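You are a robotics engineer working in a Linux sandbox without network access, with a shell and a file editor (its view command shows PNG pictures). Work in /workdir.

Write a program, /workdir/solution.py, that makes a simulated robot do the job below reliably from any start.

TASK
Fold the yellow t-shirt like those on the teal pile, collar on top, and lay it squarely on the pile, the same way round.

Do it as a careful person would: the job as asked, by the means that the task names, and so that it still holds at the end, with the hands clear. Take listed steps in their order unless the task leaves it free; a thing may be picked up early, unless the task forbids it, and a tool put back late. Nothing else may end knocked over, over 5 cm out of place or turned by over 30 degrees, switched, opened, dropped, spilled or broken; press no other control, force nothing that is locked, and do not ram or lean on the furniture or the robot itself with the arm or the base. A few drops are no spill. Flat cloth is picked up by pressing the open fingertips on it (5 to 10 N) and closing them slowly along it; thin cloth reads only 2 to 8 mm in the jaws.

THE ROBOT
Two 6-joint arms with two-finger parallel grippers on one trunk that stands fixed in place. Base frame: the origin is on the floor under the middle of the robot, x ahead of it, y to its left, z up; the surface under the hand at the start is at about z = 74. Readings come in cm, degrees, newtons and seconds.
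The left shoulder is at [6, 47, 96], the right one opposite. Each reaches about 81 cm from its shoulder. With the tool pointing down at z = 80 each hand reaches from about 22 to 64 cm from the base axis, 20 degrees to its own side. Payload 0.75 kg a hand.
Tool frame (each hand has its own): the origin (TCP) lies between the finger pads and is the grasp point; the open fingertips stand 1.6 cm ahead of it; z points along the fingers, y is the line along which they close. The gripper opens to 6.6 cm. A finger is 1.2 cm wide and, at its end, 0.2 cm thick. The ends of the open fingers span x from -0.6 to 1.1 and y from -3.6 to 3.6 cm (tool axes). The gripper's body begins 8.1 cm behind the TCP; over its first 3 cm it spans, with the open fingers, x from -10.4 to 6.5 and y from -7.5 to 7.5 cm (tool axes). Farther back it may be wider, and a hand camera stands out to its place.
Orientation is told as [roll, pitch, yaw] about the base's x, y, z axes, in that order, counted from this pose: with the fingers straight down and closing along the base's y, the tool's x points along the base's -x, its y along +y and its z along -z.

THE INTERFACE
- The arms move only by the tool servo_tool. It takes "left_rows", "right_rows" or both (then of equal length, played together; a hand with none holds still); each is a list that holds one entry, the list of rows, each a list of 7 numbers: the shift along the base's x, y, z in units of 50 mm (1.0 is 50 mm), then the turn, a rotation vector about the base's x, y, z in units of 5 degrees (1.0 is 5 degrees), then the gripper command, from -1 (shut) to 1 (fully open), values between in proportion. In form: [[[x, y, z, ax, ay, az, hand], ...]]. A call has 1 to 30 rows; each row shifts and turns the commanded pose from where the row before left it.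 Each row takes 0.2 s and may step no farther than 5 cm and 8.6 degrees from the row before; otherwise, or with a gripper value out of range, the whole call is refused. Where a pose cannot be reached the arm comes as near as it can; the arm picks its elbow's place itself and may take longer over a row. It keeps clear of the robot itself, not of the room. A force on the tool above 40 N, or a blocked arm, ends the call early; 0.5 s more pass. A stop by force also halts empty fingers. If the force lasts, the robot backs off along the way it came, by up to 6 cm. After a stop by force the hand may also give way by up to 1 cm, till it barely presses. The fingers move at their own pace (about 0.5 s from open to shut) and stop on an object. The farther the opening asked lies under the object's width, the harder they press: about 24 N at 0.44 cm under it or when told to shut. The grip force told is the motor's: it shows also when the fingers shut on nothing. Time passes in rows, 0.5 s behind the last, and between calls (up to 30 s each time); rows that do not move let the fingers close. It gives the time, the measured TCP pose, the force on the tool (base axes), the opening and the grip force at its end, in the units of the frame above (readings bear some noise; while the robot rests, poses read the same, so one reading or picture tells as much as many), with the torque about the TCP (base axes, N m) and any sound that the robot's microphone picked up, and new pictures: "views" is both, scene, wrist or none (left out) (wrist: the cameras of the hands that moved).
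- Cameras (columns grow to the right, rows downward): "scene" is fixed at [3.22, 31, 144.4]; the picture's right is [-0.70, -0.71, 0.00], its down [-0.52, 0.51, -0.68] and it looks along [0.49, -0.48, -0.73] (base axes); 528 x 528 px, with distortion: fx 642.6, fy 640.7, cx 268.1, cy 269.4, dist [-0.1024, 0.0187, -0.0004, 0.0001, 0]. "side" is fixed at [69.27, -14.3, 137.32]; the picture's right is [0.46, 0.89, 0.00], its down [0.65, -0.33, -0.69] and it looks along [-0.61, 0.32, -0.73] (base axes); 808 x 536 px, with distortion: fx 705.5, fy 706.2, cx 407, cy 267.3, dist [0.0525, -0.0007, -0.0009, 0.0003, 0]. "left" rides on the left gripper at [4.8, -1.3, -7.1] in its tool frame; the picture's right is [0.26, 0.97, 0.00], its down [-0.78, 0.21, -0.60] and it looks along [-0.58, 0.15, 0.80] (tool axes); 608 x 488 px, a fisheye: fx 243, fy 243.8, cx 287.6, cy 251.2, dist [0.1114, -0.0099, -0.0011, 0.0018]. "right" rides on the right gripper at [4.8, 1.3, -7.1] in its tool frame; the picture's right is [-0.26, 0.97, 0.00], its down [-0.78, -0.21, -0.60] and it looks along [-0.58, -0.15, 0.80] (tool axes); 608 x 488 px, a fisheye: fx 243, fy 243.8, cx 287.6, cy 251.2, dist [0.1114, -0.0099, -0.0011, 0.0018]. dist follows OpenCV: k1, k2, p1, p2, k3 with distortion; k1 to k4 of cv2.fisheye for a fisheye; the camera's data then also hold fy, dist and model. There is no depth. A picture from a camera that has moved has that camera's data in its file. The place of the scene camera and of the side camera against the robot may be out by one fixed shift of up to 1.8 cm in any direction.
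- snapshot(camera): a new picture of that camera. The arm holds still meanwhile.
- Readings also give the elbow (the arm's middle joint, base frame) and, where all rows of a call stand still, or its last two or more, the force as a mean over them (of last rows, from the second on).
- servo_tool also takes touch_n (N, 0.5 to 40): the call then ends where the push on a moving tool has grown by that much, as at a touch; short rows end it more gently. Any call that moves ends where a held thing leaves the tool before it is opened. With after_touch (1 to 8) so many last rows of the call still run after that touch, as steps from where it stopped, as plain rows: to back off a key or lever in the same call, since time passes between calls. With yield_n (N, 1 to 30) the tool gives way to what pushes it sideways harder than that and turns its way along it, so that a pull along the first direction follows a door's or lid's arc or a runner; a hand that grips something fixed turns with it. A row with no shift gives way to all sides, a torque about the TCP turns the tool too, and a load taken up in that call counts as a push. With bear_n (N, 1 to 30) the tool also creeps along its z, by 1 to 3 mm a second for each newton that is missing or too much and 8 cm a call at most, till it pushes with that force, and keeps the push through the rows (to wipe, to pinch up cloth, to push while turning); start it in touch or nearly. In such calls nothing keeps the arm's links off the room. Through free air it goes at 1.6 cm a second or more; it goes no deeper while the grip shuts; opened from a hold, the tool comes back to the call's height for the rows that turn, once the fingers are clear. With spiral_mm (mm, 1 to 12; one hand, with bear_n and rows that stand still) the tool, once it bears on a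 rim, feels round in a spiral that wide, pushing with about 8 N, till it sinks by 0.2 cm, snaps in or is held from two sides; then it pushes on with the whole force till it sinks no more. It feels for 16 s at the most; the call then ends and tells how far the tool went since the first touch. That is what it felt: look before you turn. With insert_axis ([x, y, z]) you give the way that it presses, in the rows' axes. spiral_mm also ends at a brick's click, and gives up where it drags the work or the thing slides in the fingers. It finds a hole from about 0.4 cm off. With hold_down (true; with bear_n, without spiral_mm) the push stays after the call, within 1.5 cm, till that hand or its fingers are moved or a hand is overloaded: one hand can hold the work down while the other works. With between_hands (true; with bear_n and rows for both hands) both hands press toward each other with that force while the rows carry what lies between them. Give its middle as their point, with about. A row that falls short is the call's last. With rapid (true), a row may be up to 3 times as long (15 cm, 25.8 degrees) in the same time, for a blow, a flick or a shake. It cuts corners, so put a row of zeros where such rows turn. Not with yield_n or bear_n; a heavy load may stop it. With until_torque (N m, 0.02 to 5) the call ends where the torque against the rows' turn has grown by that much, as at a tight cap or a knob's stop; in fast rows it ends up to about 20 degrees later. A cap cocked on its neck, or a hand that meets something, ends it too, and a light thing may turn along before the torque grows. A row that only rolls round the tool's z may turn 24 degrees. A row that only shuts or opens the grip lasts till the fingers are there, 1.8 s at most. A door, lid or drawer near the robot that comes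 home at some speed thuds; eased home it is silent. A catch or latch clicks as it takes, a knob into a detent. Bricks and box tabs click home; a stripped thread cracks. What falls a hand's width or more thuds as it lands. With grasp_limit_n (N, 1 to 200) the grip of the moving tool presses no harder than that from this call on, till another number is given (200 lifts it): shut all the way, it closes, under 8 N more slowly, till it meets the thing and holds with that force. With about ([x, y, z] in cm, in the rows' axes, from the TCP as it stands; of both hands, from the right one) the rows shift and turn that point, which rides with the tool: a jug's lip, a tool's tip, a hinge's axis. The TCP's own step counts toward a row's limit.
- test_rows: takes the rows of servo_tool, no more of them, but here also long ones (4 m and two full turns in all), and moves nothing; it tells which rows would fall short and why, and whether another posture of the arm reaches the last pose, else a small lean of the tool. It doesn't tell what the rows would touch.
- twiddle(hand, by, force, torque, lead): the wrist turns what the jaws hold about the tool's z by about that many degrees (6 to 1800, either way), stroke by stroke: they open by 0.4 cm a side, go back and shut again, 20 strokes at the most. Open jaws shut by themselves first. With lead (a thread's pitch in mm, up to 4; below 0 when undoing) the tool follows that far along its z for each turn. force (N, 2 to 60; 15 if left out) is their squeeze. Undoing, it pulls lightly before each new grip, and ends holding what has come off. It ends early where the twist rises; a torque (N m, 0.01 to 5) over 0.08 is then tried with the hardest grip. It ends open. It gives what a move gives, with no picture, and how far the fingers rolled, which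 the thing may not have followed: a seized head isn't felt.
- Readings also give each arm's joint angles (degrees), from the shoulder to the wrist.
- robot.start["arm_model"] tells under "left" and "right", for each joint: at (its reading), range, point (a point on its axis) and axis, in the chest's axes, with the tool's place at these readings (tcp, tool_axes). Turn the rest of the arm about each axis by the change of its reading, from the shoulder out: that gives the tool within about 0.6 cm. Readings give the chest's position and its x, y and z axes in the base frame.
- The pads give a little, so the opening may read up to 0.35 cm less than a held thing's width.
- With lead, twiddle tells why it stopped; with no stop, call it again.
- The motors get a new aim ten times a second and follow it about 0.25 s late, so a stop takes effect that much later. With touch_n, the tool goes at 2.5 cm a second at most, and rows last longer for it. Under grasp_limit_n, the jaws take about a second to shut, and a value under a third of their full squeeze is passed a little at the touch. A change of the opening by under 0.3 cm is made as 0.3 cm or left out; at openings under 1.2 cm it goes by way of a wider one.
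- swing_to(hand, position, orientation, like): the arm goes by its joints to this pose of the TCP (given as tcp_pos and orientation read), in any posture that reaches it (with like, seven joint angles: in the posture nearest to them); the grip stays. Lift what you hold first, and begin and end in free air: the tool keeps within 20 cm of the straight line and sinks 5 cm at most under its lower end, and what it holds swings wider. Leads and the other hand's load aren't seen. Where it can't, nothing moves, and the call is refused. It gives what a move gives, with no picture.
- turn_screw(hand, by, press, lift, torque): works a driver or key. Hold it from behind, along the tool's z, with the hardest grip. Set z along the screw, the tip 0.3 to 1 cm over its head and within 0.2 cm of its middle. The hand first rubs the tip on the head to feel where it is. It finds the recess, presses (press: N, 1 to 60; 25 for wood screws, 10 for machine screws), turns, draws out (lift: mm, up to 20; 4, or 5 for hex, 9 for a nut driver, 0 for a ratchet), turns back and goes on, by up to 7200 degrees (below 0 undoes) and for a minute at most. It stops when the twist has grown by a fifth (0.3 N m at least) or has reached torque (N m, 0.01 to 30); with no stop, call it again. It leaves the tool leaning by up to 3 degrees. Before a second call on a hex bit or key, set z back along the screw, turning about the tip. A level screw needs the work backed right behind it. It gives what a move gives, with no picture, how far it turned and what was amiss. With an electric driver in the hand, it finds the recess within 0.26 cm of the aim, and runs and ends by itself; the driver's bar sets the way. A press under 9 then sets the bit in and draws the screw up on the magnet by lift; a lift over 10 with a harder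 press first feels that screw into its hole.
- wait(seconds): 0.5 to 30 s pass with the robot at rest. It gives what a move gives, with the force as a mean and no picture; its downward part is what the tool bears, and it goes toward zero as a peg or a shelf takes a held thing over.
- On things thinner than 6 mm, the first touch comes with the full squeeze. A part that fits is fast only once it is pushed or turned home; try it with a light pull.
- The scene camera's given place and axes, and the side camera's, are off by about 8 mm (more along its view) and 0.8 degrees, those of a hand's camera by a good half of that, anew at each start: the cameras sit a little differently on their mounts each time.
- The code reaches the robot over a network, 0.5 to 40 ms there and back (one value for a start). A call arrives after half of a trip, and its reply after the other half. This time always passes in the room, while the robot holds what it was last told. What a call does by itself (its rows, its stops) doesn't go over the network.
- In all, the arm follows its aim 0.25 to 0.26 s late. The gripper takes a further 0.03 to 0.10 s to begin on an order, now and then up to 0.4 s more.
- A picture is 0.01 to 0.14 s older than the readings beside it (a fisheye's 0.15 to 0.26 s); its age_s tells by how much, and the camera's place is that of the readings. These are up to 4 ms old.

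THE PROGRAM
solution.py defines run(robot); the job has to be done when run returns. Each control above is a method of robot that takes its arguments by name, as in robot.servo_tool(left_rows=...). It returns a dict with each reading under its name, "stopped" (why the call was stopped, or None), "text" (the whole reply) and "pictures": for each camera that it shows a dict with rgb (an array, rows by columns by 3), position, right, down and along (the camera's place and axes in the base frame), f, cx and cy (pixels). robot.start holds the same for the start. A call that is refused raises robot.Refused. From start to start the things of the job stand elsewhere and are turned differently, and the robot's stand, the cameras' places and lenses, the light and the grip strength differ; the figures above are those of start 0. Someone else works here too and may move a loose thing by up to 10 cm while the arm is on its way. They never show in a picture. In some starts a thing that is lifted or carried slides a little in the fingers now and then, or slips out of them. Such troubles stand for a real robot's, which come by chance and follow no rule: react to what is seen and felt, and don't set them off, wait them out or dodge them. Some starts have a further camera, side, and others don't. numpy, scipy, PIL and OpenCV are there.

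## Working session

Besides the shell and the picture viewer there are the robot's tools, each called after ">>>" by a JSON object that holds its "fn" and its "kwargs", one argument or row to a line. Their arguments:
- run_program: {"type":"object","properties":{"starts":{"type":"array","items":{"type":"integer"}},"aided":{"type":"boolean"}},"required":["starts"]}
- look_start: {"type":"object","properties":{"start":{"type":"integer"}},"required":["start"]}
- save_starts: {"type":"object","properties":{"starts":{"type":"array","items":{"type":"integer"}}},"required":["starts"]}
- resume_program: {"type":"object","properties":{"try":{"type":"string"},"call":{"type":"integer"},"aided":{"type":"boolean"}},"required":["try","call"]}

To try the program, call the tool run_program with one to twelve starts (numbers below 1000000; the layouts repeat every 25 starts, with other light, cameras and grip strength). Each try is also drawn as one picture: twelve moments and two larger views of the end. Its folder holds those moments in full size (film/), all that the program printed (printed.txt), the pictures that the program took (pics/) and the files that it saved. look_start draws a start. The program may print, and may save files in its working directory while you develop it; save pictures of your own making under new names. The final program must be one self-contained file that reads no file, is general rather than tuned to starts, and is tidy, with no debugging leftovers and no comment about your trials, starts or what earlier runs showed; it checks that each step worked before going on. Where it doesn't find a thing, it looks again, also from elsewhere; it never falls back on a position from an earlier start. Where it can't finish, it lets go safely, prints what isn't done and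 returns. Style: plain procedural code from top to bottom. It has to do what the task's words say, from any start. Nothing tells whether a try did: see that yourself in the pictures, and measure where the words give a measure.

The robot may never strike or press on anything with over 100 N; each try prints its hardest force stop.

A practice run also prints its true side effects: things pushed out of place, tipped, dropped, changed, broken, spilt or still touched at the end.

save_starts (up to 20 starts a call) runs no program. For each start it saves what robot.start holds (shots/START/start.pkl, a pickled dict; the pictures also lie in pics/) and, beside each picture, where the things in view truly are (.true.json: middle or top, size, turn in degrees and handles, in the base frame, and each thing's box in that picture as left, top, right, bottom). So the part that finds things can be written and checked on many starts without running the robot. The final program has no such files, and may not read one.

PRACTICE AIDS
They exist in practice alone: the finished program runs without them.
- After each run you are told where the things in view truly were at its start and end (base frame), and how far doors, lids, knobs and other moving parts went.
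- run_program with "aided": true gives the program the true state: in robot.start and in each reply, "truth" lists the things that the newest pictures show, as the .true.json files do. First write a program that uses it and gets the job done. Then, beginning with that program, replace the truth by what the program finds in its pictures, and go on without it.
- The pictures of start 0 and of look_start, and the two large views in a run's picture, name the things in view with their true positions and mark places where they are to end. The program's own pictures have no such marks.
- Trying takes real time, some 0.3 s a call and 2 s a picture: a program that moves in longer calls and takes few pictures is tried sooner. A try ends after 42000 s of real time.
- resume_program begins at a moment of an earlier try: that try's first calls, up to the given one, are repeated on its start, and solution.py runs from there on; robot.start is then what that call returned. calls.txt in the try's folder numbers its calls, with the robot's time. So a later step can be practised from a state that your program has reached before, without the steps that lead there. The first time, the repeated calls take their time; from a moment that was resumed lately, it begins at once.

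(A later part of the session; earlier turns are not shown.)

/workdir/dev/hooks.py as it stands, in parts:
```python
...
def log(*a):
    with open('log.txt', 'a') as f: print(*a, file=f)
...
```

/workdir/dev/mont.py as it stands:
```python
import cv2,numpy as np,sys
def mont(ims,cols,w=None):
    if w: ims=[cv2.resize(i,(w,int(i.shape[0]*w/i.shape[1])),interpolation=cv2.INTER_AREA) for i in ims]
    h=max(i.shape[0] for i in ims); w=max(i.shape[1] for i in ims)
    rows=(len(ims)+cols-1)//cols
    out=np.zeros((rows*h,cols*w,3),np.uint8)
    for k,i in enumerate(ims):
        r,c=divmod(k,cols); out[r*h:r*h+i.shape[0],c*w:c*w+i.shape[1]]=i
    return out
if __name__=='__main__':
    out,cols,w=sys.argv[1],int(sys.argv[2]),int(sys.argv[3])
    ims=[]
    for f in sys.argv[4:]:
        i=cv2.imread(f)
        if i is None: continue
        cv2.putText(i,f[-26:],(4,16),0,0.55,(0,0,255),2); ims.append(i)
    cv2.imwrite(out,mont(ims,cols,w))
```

View /workdir/runs/027_start4/film.png

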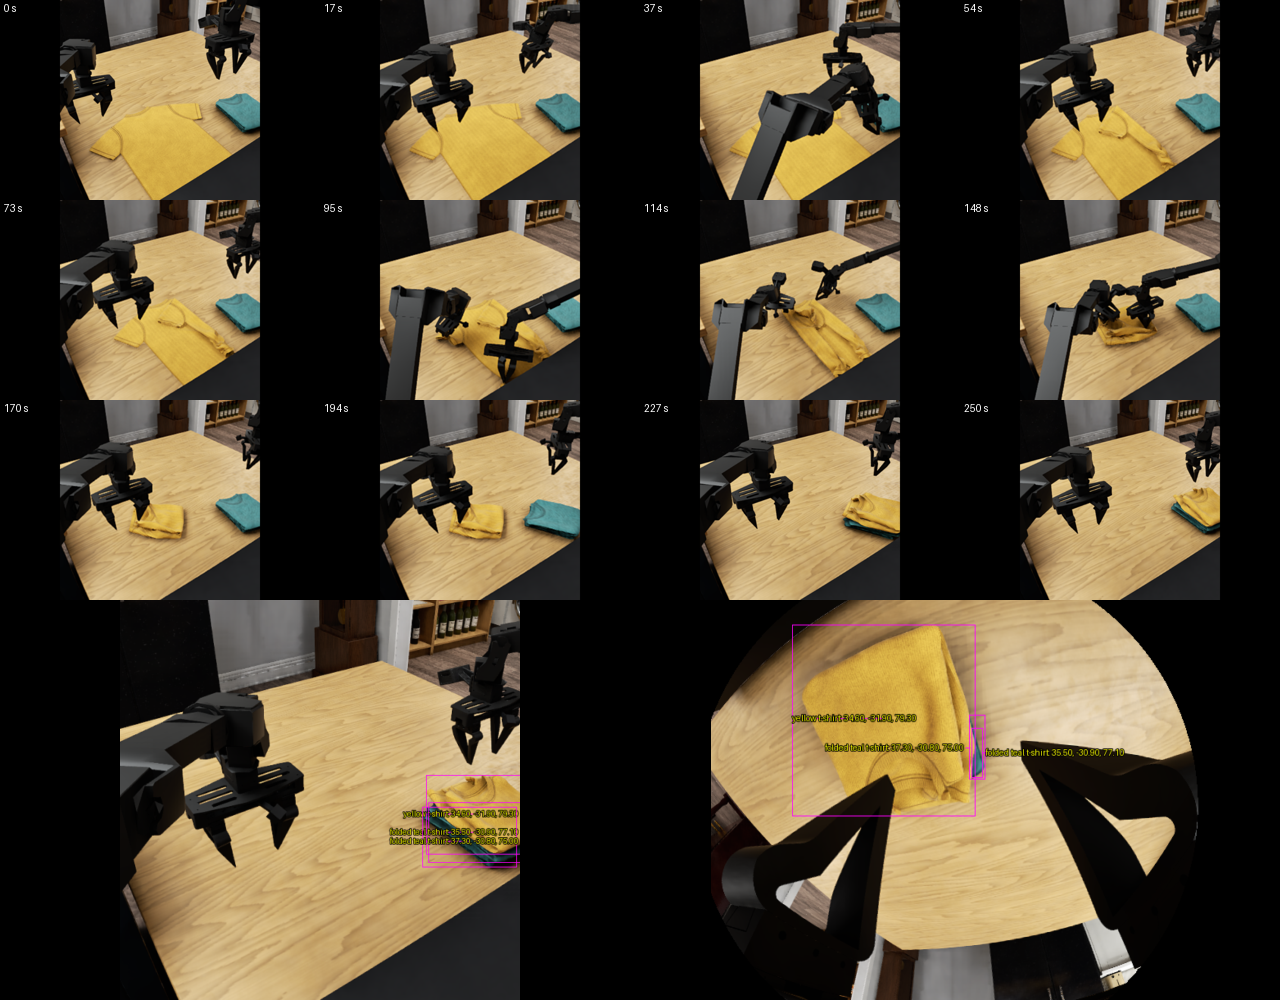

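```bash
cd /workdir && for s in 20 4 3 15 19; do echo "== $s"; sed -n '/FIT top2_1/,/truth packet1/p' runs/027_start$s/log.txt | grep -E "FIT|HELD|LIES|truth|PACKET" | cut -c1-230;  sed -n '/FIT top2_1/,/truth packet1/p' runs/027_start$s/log.txt | sed -n '/HELD/,$p' | grep -E "^#" | head -6 | cut -c1-150; done; python3 dev/mont.py /tmp/m.png 5 320 runs/027_start{20,4,3,15,19}/packet1.png runs/027_start{20,4,3,15,19}/end1.png
```

```text
== 20
FIT top2_1 [20.18 -2.52 -0.15] {-1: array([9.26, 9.86, 8.57]), 1: array([9.43, 9.19, 8.26])}
LIES True 191 [0.56 0.63 0.79]
HELD {'left': (0.33, [60.9, 3.5]), 'right': (0.26, [60.4, -9.4])}
PACKET packet1 {'frame': array([ 33.18,  -3.03, 179.63]), 'size': array([20.98, 19.85]), 'miss': np.float64(1.031966047229869)}
  truth packet1 104 {'centre': [33.9, -3.1, 75.1], 'top_z': 77.5, 'own_corners': [[24.2, -5.4, 74.8], [23.0, 1.4, 76.4], [35.4, -6.0, 74.5], [31.3, 2.1, 75.4]], 'lies_open': 0.28, 'neck': [23.8, -2.1, 74.6]}
#94 t=114.5 real=768 l [  34.7    4.1   81.2 -120.1   35.     0.     0. ] d=[ 0.  -0.2  0.8] F=[4.8, -5.1, -2.9] o=0.33 g=31.2 
#94 t=114.5 real=768 r [ 35.2  -9.8  81.2 119.9  35.    0.    0. ] d=[0.1 0.1 0.8] F=[5.0, 4.6, -3.6] o=0.22 g=32.7 
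#95 t=116.5 real=797 l [  25.7    4.1   76.7 -120.1   35.     0.     0. ] d=[0.2 0.1 0.5] F=[1.6, -1.7, 0.3] o=0.33 g=32.1 
#95 t=116.5 real=797 r [ 26.2  -9.8  76.7 119.9  35.    0.    0. ] d=[-0.   0.   0.3] F=[2.1, 1.1, 2.3] o=0.22 g=33.0 
#96 t=118.4 real=820 l [  22.8    4.9   87.  -120.1   35.     0.     2.6] d=[-0.  -0.3  0. ] F=[-0.4, -0.3, -2.5] o=2.63 g=0.1 
#96 t=118.4 real=820 r [ 23.3 -10.6  87.  119.9  35.    0.    2.6] d=[ 0.2  0.2 -0. ] F=[-0.8, -1.1, -3.5] o=2.63 g=0.0 
== 4
FIT top2_1 [20.48 -1.56 -3.21] {-1: array([7.74, 9.6 , 7.74]), 1: array([8.72, 9.57, 9.55])}
LIES True 211 [1.   1.18 1.5 ]
HELD {'left': (0.16, [60.2, 3.9]), 'right': (0.12, [59.7, -10.2])}
PACKET packet1 {'frame': array([ 32.1 ,  -1.91, 187.77]), 'size': array([21.79, 18.73]), 'miss': np.float64(2.0230474284202384)}
  truth packet1 111 {'centre': [32.9, -1.7, 75.3], 'top_z': 79.7, 'own_corners': [[22.3, -5.2, 74.8], [21.1, 0.8, 75.7], [35.5, -5.0, 74.5], [32.6, 4.7, 75.4]], 'lies_open': 0.28, 'neck': [25.0, -0.4, 77.2]}
#101 t=123.0 real=865 l [  36.3    5.7   81.2 -123.2   35.     0.     0. ] d=[ 0.4 -0.1  1. ] F=[5.3, -3.3, -2.3] o=0.16 g=29.5 
#101 t=123.0 real=865 r [ 35.2  -9.3  81.2 116.8  35.    0.    0. ] d=[0.4 0.3 1.1] F=[2.8, 1.8, -1.9] o=0.12 g=32.1 
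#102 t=124.9 real=894 l [  27.3    6.2   76.7 -123.2   35.     0.     0. ] d=[-0.1 -0.1  0.3] F=[3.2, -4.0, -1.9] o=0.16 g=30.0 
#102 t=124.9 real=894 r [ 26.2  -8.8  76.7 116.8  35.    0.    0. ] d=[ 0.  -0.   0.3] F=[1.0, 0.5, 1.3] o=0.12 g=32.2 
#103 t=127.0 real=920 l [  24.4    7.2   87.  -123.2   35.     0.     2.6] d=[0.  0.  0.1] F=[-1.1, 0.9, -2.4] o=2.54 g=0.1 
#103 t=127.0 real=920 r [ 23.3  -9.4  87.  116.8  35.    0.    2.6] d=[-0.1  0.4  0.2] F=[0.1, 0.8, -2.8] o=2.61 g=0.0 
== 3
FIT top2_1 [20.1  -2.53 -1.34] {-1: array([6.77, 9.69, 8.68]), 1: array([9.79, 9.69, 8.94])}
LIES True 199 [1.07 1.13 1.31]
HELD {'left': (0.36, [59.7, 4.1]), 'right': (0.25, [59.2, -11.1])}
PACKET packet1 {'frame': array([ 32.63,  -3.17, 179.05]), 'size': array([21.48, 20.59]), 'miss': np.float64(1.3447790273447815)}
  truth packet1 104 {'centre': [34.4, -2.9, 75.4], 'top_z': 78.5, 'own_corners': [[23.1, -6.8, 76.6], [23.3, 1.4, 76.1], [32.9, -7.4, 75.1], [34.4, 0.3, 75.2]], 'lies_open': 0.28, 'neck': [25.0, -3.0, 75.1]}
#94 t=112.0 real=739 l [  36.2    5.1   81.2 -121.3   35.     0.     0. ] d=[0.1 0.  0.6] F=[3.9, -2.7, -0.7] o=0.32 g=5.1 
#94 t=112.0 real=739 r [ 36.  -11.1  81.2 118.7  35.    0.    0. ] d=[0.2 0.2 1.3] F=[0.4, 0.7, -0.1] o=0.22 g=7.8 
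#95 t=113.9 real=767 l [  27.3    5.3   76.7 -121.3   35.     0.     0. ] d=[ 0.2 -0.1  0.6] F=[3.5, -3.9, -2.0] o=0.32 g=5.0 
#95 t=113.9 real=767 r [ 27.  -10.9  76.7 118.7  35.    0.    0. ] d=[0.2 0.1 0.2] F=[1.1, -0.3, 0.6] o=0.22 g=7.5 
#96 t=115.8 real=789 l [  24.4    6.2   87.  -121.3   35.     0.     2.6] d=[-0.1 -0.4  0.3] F=[-0.5, 0.1, -2.5] o=2.63 g=0.0 
#96 t=115.8 real=789 r [ 24.  -11.6  87.  118.7  35.    0.    2.6] d=[-0.1  0.1  0.1] F=[0.3, 0.4, -3.4] o=2.56 g=0.1 
== 15
FIT top2_1 [20.48  3.23  1.57] {1: array([7.33, 9.89, 8.17]), -1: array([ 8.23, 10.3 , 10.1 ])}
LIES True 206 [0.6  0.69 0.85]
HELD {'left': (0.42, [60.6, 10.2]), 'right': (0.38, [60.5, -3.5])}
PACKET packet1 {'frame': array([ 31.68,   2.71, 180.99]), 'size': array([22.1 , 20.16]), 'miss': np.float64(1.5873419442252354)}
  truth packet1 118 {'centre': [32.5, 3.4, 75.3], 'top_z': 77.9, 'own_corners': [[20.4, -0.1, 75.6], [22.1, 4.3, 75.5], [32.5, -1.3, 75.5], [33.0, 6.4, 74.5]], 'lies_open': 0.28, 'neck': [23.2, 3.0, 75.7]}
#108 t=130.5 real=784 l [  34.9   10.    81.2 -118.4   35.     0.     0. ] d=[ 0.2 -0.2  0.9] F=[4.5, -4.1, -2.8] o=0.38 g=3.0 
#108 t=130.5 real=784 r [ 35.9  -4.7  81.2 121.6  35.    0.    0. ] d=[0.1 0.1 0.8] F=[5.6, 4.6, -3.1] o=0.34 g=6.7 
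#109 t=132.5 real=811 l [  25.9    9.8   76.7 -118.4   35.     0.     0. ] d=[ 0.2 -0.   0.5] F=[1.5, -0.9, 2.4] o=0.42 g=4.1 
#109 t=132.5 real=811 r [ 26.9  -4.9  76.7 121.6  35.    0.    0. ] d=[0.1 0.1 0.5] F=[3.8, 3.7, -1.7] o=0.34 g=6.4 
#110 t=134.4 real=834 l [  23.    10.4   87.  -118.4   35.     0.     2.6] d=[ 0.  -0.4  0.1] F=[-0.7, -0.2, -2.6] o=2.62 g=0.0 
#110 t=134.4 real=834 r [ 24.   -5.8  87.  121.6  35.    0.    2.6] d=[0.  0.1 0.1] F=[-1.0, -0.3, -2.9] o=2.58 g=0.1 
== 19
FIT top2_1 [19.97 -2.4  -0.32] {-1: array([10.13,  9.82,  8.28]), 1: array([8.78, 9.63, 9.18])}
LIES True 228 [0.49 0.54 0.65]
HELD {'left': (0.23, [60.6, 4.2]), 'right': (0.44, [60.7, -9.1])}
PACKET packet1 {'frame': array([ 32.82,  -2.61, 180.75]), 'size': array([21.01, 20.05]), 'miss': np.float64(0.8431741233367473)}
  truth packet1 118 {'centre': [33.1, -2.8, 75.2], 'top_z': 77.4, 'own_corners': [[23.5, -5.2, 74.6], [23.1, 2.9, 75.2], [32.6, -7.2, 74.7], [31.9, 2.9, 75.6]], 'lies_open': 0.27, 'neck': [23.3, -2.0, 74.6]}
#108 t=132.0 real=816 l [  35.     4.9   81.2 -120.3   35.     0.     0. ] d=[ 0.3 -0.2  0.9] F=[5.0, -5.5, -2.6] o=0.23 g=32.1 
#108 t=132.0 real=816 r [ 34.7  -9.5  81.2 119.7  35.    0.    0. ] d=[0.3 0.2 1.2] F=[5.0, 3.5, -3.0] o=0.25 g=31.8 
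#109 t=133.9 real=852 l [  26.     4.9   76.7 -120.3   35.     0.     0. ] d=[-0.2  0.   0.3] F=[2.2, -1.8, -0.4] o=0.23 g=32.5 
#109 t=133.9 real=852 r [ 25.7  -9.4  76.7 119.7  35.    0.    0. ] d=[-0.1 -0.   0.2] F=[0.8, 0.5, 1.6] o=0.25 g=32.1 
#110 t=135.8 real=873 l [  23.1    5.7   87.  -120.3   35.     0.     2.6] d=[ 0.1 -0.2 -0.1] F=[-1.7, 0.8, -3.2] o=2.55 g=0.1 
#110 t=135.8 real=873 r [ 22.8 -10.2  87.  119.7  35.    0.    2.6] d=[0.1 0.3 0.1] F=[0.1, 0.5, -3.6] o=2.65 g=0.0 
```

View /tmp/m.png

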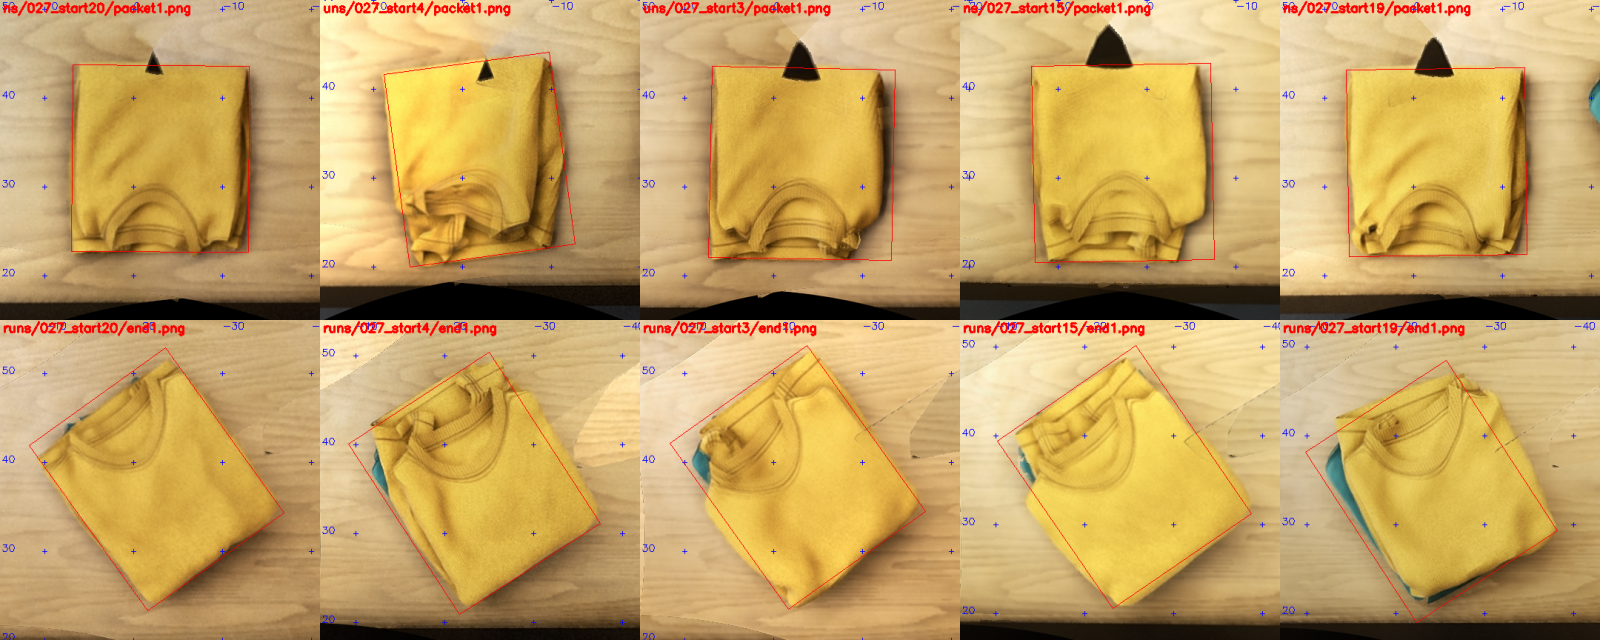

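```bash
cd /workdir && for s in 3 15; do echo "== $s"; grep -E "^#" runs/027_start$s/log.txt | awk '{o=$0; sub(/.* o=/,"",o); split(o,a," "); if (a[1]<0.6) print $1,$2,$4,"o="o}' | tr '\n' ';' | cut -c1-2500; echo; done; sed -n 1,400p runs/027_start3/calls.txt | sed -n '90,97p' | cut -c1-200; cat dev/src_024/c_fold.py | sed -n '/def locate_hem/,/^def fold_in_half/p'
```

```text
== 3
#41 t=41.8 r o=0.4 g=4.8 bear;#41 t=41.8 l o=0.29 g=24.0 bear;#42 t=43.2 r o=0.25 g=23.9 ;#42 t=43.2 l o=0.29 g=23.8 ;#43 t=46.4 r o=0.22 g=23.9 ;#43 t=46.4 l o=0.29 g=23.7 ;#44 t=47.7 r o=0.22 g=23.9 ;#44 t=47.7 l o=0.29 g=24.1 ;#54 t=60.6 l o=0.0 g=18.6 ;#54 t=60.6 r o=0.0 g=18.4 ;#55 t=61.7 l o=0.0 g=18.7 ;#55 t=61.7 r o=0.0 g=17.8 ;#56 t=62.8 l o=0.0 g=19.0 ;#56 t=62.8 r o=0.0 g=18.7 ;#57 t=64.3 l o=0.0 g=19.2 bear;#57 t=64.3 r o=0.0 g=18.3 bear;#58 t=66.0 l o=0.0 g=19.5 bear;#58 t=66.0 r o=0.0 g=18.1 bear;#59 t=67.6 l o=0.0 g=19.2 ;#59 t=67.6 r o=0.0 g=18.0 ;#74 t=84.9 l o=0.32 g=23.6 bear;#74 t=84.9 r o=0.25 g=23.4 bear;#75 t=85.8 l o=0.32 g=24.1 ;#75 t=85.8 r o=0.22 g=24.1 ;#76 t=89.0 l o=0.29 g=24.0 ;#76 t=89.0 r o=0.22 g=24.2 ;#77 t=90.3 l o=0.29 g=24.0 ;#77 t=90.3 r o=0.22 g=23.9 ;#92 t=107.3 l o=0.36 g=6.1 bear;#92 t=107.3 r o=0.29 g=8.8 bear;#93 t=108.3 l o=0.36 g=6.4 ;#93 t=108.3 r o=0.25 g=8.5 ;#94 t=112.0 l o=0.32 g=5.1 ;#94 t=112.0 r o=0.22 g=7.8 ;#95 t=113.9 l o=0.32 g=5.0 ;#95 t=113.9 r o=0.22 g=7.5 ;#105 t=126.2 l o=0.0 g=17.1 ;#105 t=126.2 r o=0.0 g=16.8 ;#106 t=127.4 l o=0.0 g=17.7 ;#106 t=127.4 r o=0.0 g=16.6 ;#107 t=128.3 l o=0.0 g=17.4 ;#107 t=128.3 r o=0.0 g=17.2 ;#108 t=129.8 l o=0.0 g=17.3 bear;#108 t=129.8 r o=0.0 g=16.9 bear;#109 t=136.3 l o=0.0 g=17.6 bear;#109 t=136.3 r o=0.0 g=17.1 bear;#110 t=137.8 l o=0.0 g=17.3 bear;#110 t=137.8 r o=0.0 g=16.7 bear;#110 t=137.8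 l o=0.0 g=17.3 ;#110 t=137.8 r o=0.0 g=16.7 ;#111 t=139.6 l o=0.0 g=17.1 ;#111 t=139.6 r o=0.0 g=17.4 ;#146 t=197.0 r o=0.36 g=23.5 bear;#147 t=198.4 l o=0.47 g=24.0 ;#147 t=198.4 r o=0.36 g=23.5 ;#148 t=203.5 l o=0.47 g=24.1 ;#148 t=203.5 r o=0.32 g=23.9 ;

== 15
#35 t=36.9 l o=0.0 g=25.8 ;#35 t=36.9 r o=0.0 g=26.3 ;#36 t=38.1 l o=0.0 g=26.0 ;#36 t=38.1 r o=0.0 g=26.4 ;#37 t=39.0 l o=0.0 g=25.9 ;#37 t=39.0 r o=0.0 g=25.4 ;#38 t=40.5 l o=0.0 g=25.9 bear;#38 t=40.5 r o=0.0 g=25.9 bear;#39 t=42.0 l o=0.0 g=26.0 bear;#39 t=42.0 r o=0.0 g=25.8 bear;#40 t=43.5 l o=0.0 g=26.3 ;#40 t=43.5 r o=0.0 g=25.8 ;#55 t=60.4 l o=0.38 g=8.7 bear;#55 t=60.4 r o=0.19 g=33.0 bear;#56 t=61.3 l o=0.38 g=9.1 ;#56 t=61.3 r o=0.19 g=33.2 ;#57 t=64.5 l o=0.34 g=8.2 ;#57 t=64.5 r o=0.19 g=33.1 ;#58 t=65.8 l o=0.34 g=8.7 ;#58 t=65.8 r o=0.19 g=32.9 ;#68 t=79.3 r o=0.0 g=25.8 ;#68 t=79.3 l o=0.0 g=25.7 ;#69 t=80.4 r o=0.0 g=25.9 ;#69 t=80.4 l o=0.0 g=25.8 ;#70 t=81.3 r o=0.0 g=25.6 ;#70 t=81.3 l o=0.0 g=25.8 ;#71 t=82.9 r o=0.0 g=25.7 bear;#71 t=82.9 l o=0.0 g=25.9 bear;#72 t=84.8 r o=0.0 g=25.9 bear;#72 t=84.8 l o=0.0 g=25.9 bear;#73 t=86.3 l o=0.0 g=25.7 ;#73 t=86.3 r o=0.0 g=25.7 ;#88 t=103.2 r o=0.42 g=9.3 bear;#88 t=103.2 l o=0.23 g=33.3 bear;#89 t=104.2 r o=0.42 g=9.5 ;#89 t=104.2 l o=0.23 g=32.3 ;#90 t=107.3 r o=0.38 g=8.9 ;#90 t=107.3 l o=0.23 g=32.9 ;#91 t=108.7 r o=0.38 g=9.0 ;#91 t=108.7 l o=0.23 g=33.2 ;#106 t=125.6 l o=0.42 g=4.3 bear;#106 t=125.6 r o=0.38 g=8.3 bear;#107 t=126.5 l o=0.42 g=4.0 ;#107 t=126.5 r o=0.38 g=7.9 ;#108 t=130.5 l o=0.38 g=3.0 ;#108 t=130.5 r o=0.34 g=6.7 ;#109 t=132.5 l o=0.42 g=4.1 ;#109 t=132.5 r o=0.34 g=6.4 ;#119 t=144.7 l o=0.0 g=25.9 ;#119 t=144.7 r o=0.0 g=25.7 ;#120 t=145.9 l o=0.0 g=26.1 ;#120 t=145.9 r o=0.0 g=26.5 ;#121 t=146.8 l o=0.0 g=26.0 ;#121 t=146.8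 r o=0.0 g=25.8 ;#122 t=148.3 l o=0.0 g=25.8 bear;#122 t=148.3 r o=0.0 g=25.9 bear;#123 t=154.9 l o=0.0 g=25.3 bear;#123 t=154.9 r o=0.0 g=26.3 bear;#124 t=156.6 l o=0.0 g=26.0 bear;#124 t=156.6 r o=0.0 g=26.3 bear;#124 t=156.6 l o=0.0 g=26.0 ;#124 t=156.6 r o=0.0 g=26.3 ;#125 t=158.1 l o=0.0 g=25.4 ;#125 t=158.1 r o=0.0 g=26.4 ;#160 t=216.8 l o=0.42 g=32.7 bear;#160 t=216.8 r o=0.49 g=8.1 bear;#161 t=217.7 l o=0.42 g=32.8 ;#161 t=217.7 r o=0.42 g=6.0 ;#162 t=223.0 l o=0.38 g=32.7 ;#162 t=223.0 r o=0.42 g=4.8 ;

90 103.9 s servo_tool
91 105.4 s servo_tool
92 107.3 s servo_tool
93 108.3 s servo_tool
94 112.0 s servo_tool
95 113.9 s servo_tool
96 115.8 s servo_tool
97 119.8 s servo_tool
def locate_hem(rig, views, shirt):
    """The frame of the strip's lower end while its upper end is held up."""
    points, grain = edge_points(rig, views, 'yellow', CLOTH + 0.3)
    local = to_frame(shirt['frame'], points)
    inner = np.abs(local[:, 1]) < 6
    if inner.sum() < 10:
        raise RuntimeError('the hem could not be seen')
    start = np.percentile(local[inner, 0], 10)
    near = (np.abs(local[:, 0] - start - 4) < 7) & (np.abs(local[:, 1]) < 15)
    outline = folded_outline(shirt['half'], shirt['folds'])
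    guess = np.r_[to_table(shirt['frame'], [start, 0]), shirt['frame'][2]]
    return robust_fit(lambda frame: beyond(outline, to_frame(frame, points[near])) / grain[near], guess, np.array([3, 1, 2]))


def fold_in_half(rig, shirt):
```

```bash
cd /workdir && cat > dev/hems.py <<'E'
import sys, cv2, numpy as np, glob, re
r=sys.argv[1]; S=sys.argv[2:]; rows=[]
for s in S:
    L=open(f'runs/{r}_start{s}/log.txt').read(); out=[]
    for name in ('top1_1','top2_1'):
        m=re.search(r'FIT '+name+r' \[\s*(\S+)\s+(\S+)\s+([^\]\s]+)',L)
        im=cv2.imread(f'runs/{r}_start{s}/{name}.png')
        if im is None or not m: out.append(np.zeros((260,400,3),np.uint8)); continue
        x,y=float(m[1]),float(m[2]); y1=18 if name=='top2_1' else 34
        M=np.array([[1,0,-((y1-y-12.5)*12)],[0,1,-((70-x-14.25)*12)]])*4/3
        o=cv2.warpAffine(im,M,(400,260),flags=cv2.INTER_CUBIC); cv2.putText(o,f'{s} {name} x{x}',(3,16),0,.55,(0,0,255),2); out.append(o)
    rows.append(np.hstack(out))
if len(rows)%2: rows.append(rows[0]*0)
cv2.imwrite('/tmp/m.png',np.vstack([np.hstack(rows[i:i+2]) for i in range(0,len(rows),2)]))
E
python3 dev/hems.py 027 21 20 4 3 15 19; for s in 21 20 4 3 15 19; do echo == $s; grep -E "^(FIT|HELD|SLIDE)" runs/027_start$s/log.txt | cut -c1-110 | head -9; done; grep -E "teal|PILE|STROKE" runs/027_start19/log.txt | tail -6 | cut -c1-150
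```

```text
== 21
FIT top0_1 [20.95  6.95 -6.63] {}
HELD {'right': (0.3, [50.1, -18.6]), 'left': (0.25, [23.4, -7.8])}
FIT top1_1 [20.95  5.14 -3.98] {-1: array([7.86, 9.51, 8.13])}
SLIDE [20.95  5.14 -3.98] [20.5 -3.8  0. ]
FIT top1_2 [20.35 -3.92  0.7 ] {-1: array([8.39, 8.9 , 8.87])}
HELD {'left': (0.41, [52.0, 18.3]), 'right': (0.21, [23.4, 10.1])}
FIT top2_1 [20.1  -2.59 -1.72] {-1: array([8.38, 9.22, 8.32]), 1: array([9.61, 9.46, 9.08])}
FIT top2_2 [20.23 -2.93 -1.36] {-1: array([8.24, 9.03, 7.77]), 1: array([9.89, 9.67, 8.98])}
FIT top2_3 [20.11 -3.12 -1.73] {-1: array([8.16, 8.56, 7.34]), 1: array([10.2 , 10.01,  9.54])}
== 20
FIT top0_1 [20.1   4.72 -0.39] {}
HELD {'right': (0.3, [51.8, -17.4]), 'left': (0.26, [23.4, -9.8])}
FIT top1_1 [19.93  3.43  0.81] {-1: array([8.48, 9.04, 8.4 ])}
SLIDE [19.93  3.43  0.81] [20.5 -3.8  0. ]
FIT top1_2 [20.56 -4.26  1.31] {-1: array([8.75, 9.05, 9.02])}
HELD {'left': (0.3, [51.9, 18.4]), 'right': (0.18, [23.4, 10.3])}
FIT top2_1 [20.18 -2.52 -0.15] {-1: array([9.26, 9.86, 8.57]), 1: array([9.43, 9.19, 8.26])}
HELD {'left': (0.33, [60.9, 3.5]), 'right': (0.26, [60.4, -9.4])}
HELD {'left': (0.3, [41.9, 1.4]), 'right': (0.3, [52.7, -7.8])}
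== 4
FIT top0_1 [19.58  6.59 -0.22] {}
HELD {'right': (0.31, [51.2, -15.2]), 'left': (0.27, [23.4, -7.8])}
FIT top1_1 [19.47  5.07  1.48] {-1: array([6.99, 9.05, 8.53])}
SLIDE [19.47  5.07  1.48] [20.5 -3.8  0. ]
FIT top1_2 [20.48 -4.16  0.92] {-1: array([7.59, 8.86, 9.12])}
HELD {'left': (0.23, [51.9, 18.0]), 'right': (0.0, [23.4, 10.3])}
HELD {'right': (0.2, [23.4, 10.5])}
FIT top2_1 [20.48 -1.56 -3.21] {-1: array([7.74, 9.6 , 7.74]), 1: array([8.72, 9.57, 9.55])}
HELD {'left': (0.16, [60.2, 3.9]), 'right': (0.12, [59.7, -10.2])}
== 3
FIT top0_1 [18.82  1.88 -1.41] {}
HELD {'right': (0.25, [50.3, -20.6]), 'left': (0.29, [23.4, -13.0])}
FIT top1_1 [18.78  0.28  0.69] {-1: array([6.7 , 9.09, 8.96])}
SLIDE [18.78  0.28  0.69] [20.5 -3.8  0. ]
FIT top1_2 [20.34 -3.98  0.71] {-1: array([6.28, 9.49, 9.55])}
HELD {'left': (0.32, [52.1, 18.1]), 'right': (0.22, [23.4, 10.4])}
FIT top2_1 [20.1  -2.53 -1.34] {-1: array([6.77, 9.69, 8.68]), 1: array([9.79, 9.69, 8.94])}
HELD {'left': (0.36, [59.7, 4.1]), 'right': (0.25, [59.2, -11.1])}
HELD {'left': (0.47, [42.5, 0.5]), 'right': (0.36, [53.6, -8.5])}
== 15
FIT top0_1 [19.69 -1.84  2.66] {}
SLIDE [19.69 -1.84  2.66] [20.5 -3.8  0. ]
FIT top0_2 [20.03 -4.27  0.84] {}
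HELD {'left': (0.38, [51.6, 18.0]), 'right': (0.19, [23.4, 10.1])}
FIT top1_1 [19.64 -3.06 -0.3 ] {1: array([6.91, 9.76, 9.  ])}
SLIDE [19.64 -3.06 -0.3 ] [20.5  3.8  0. ]
FIT top1_2 [20.53  3.68  0.  ] {1: array([7.42, 9.58, 9.15])}
HELD {'right': (0.42, [52.5, -18.0]), 'left': (0.23, [23.4, -11.0])}
FIT top2_1 [20.48  3.23  1.57] {1: array([7.33, 9.89, 8.17]), -1: array([ 8.23, 10.3 , 10.1 ])}
== 19
FIT top0_1 [20.51 11.16  6.65] {}
SLIDE [20.51 11.16  6.65] [20.5   3.8   2.65]
FIT top0_2 [20.36  3.12  3.68] {}
HELD {'right': (0.41, [53.5, -16.9]), 'left': (0.35, [23.7, -11.2])}
FIT top1_1 [20.51  2.38  4.37] {-1: array([9.32, 9.58, 8.51])}
SLIDE [20.51  2.38  4.37] [20.61 -3.8   0.37]
FIT top1_2 [20.29 -3.84  1.36] {-1: array([9.79, 9.37, 8.95])}
HELD {'left': (0.3, [51.8, 18.7]), 'right': (0.23, [23.4, 10.4])}
FIT top2_1 [19.97 -2.4  -0.32] {-1: array([10.13,  9.82,  8.28]), 1: array([8.78, 9.63, 9.18])}
STROKE [ 35.04 -30.02   9.76] [ 35.72 -22.79  29.83] 0.97 [ 35.82 -39.68] 100
PILE {'frame': array([ 33.78, -23.98,  33.14]), 'size': array([23.3, 18.9]), 'miss': np.float64(0.5781105178909544)} true [ 35.7 -31.8  35. ]
  teal [([32.9, -24.3], 32.0), ([33.9, -24.1], 31.0)]
  teal [([32.9, -24.3], 32.0), ([33.9, -24.1], 31.0)]
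STROKE [ 33.78 -23.98  33.14] [ 36.97 -31.48  34.64] 0.42 [ 29.85 -15.02] -57
  teal [([37.0, -30.9], 31.0), ([38.0, -30.7], 30.0)]
```

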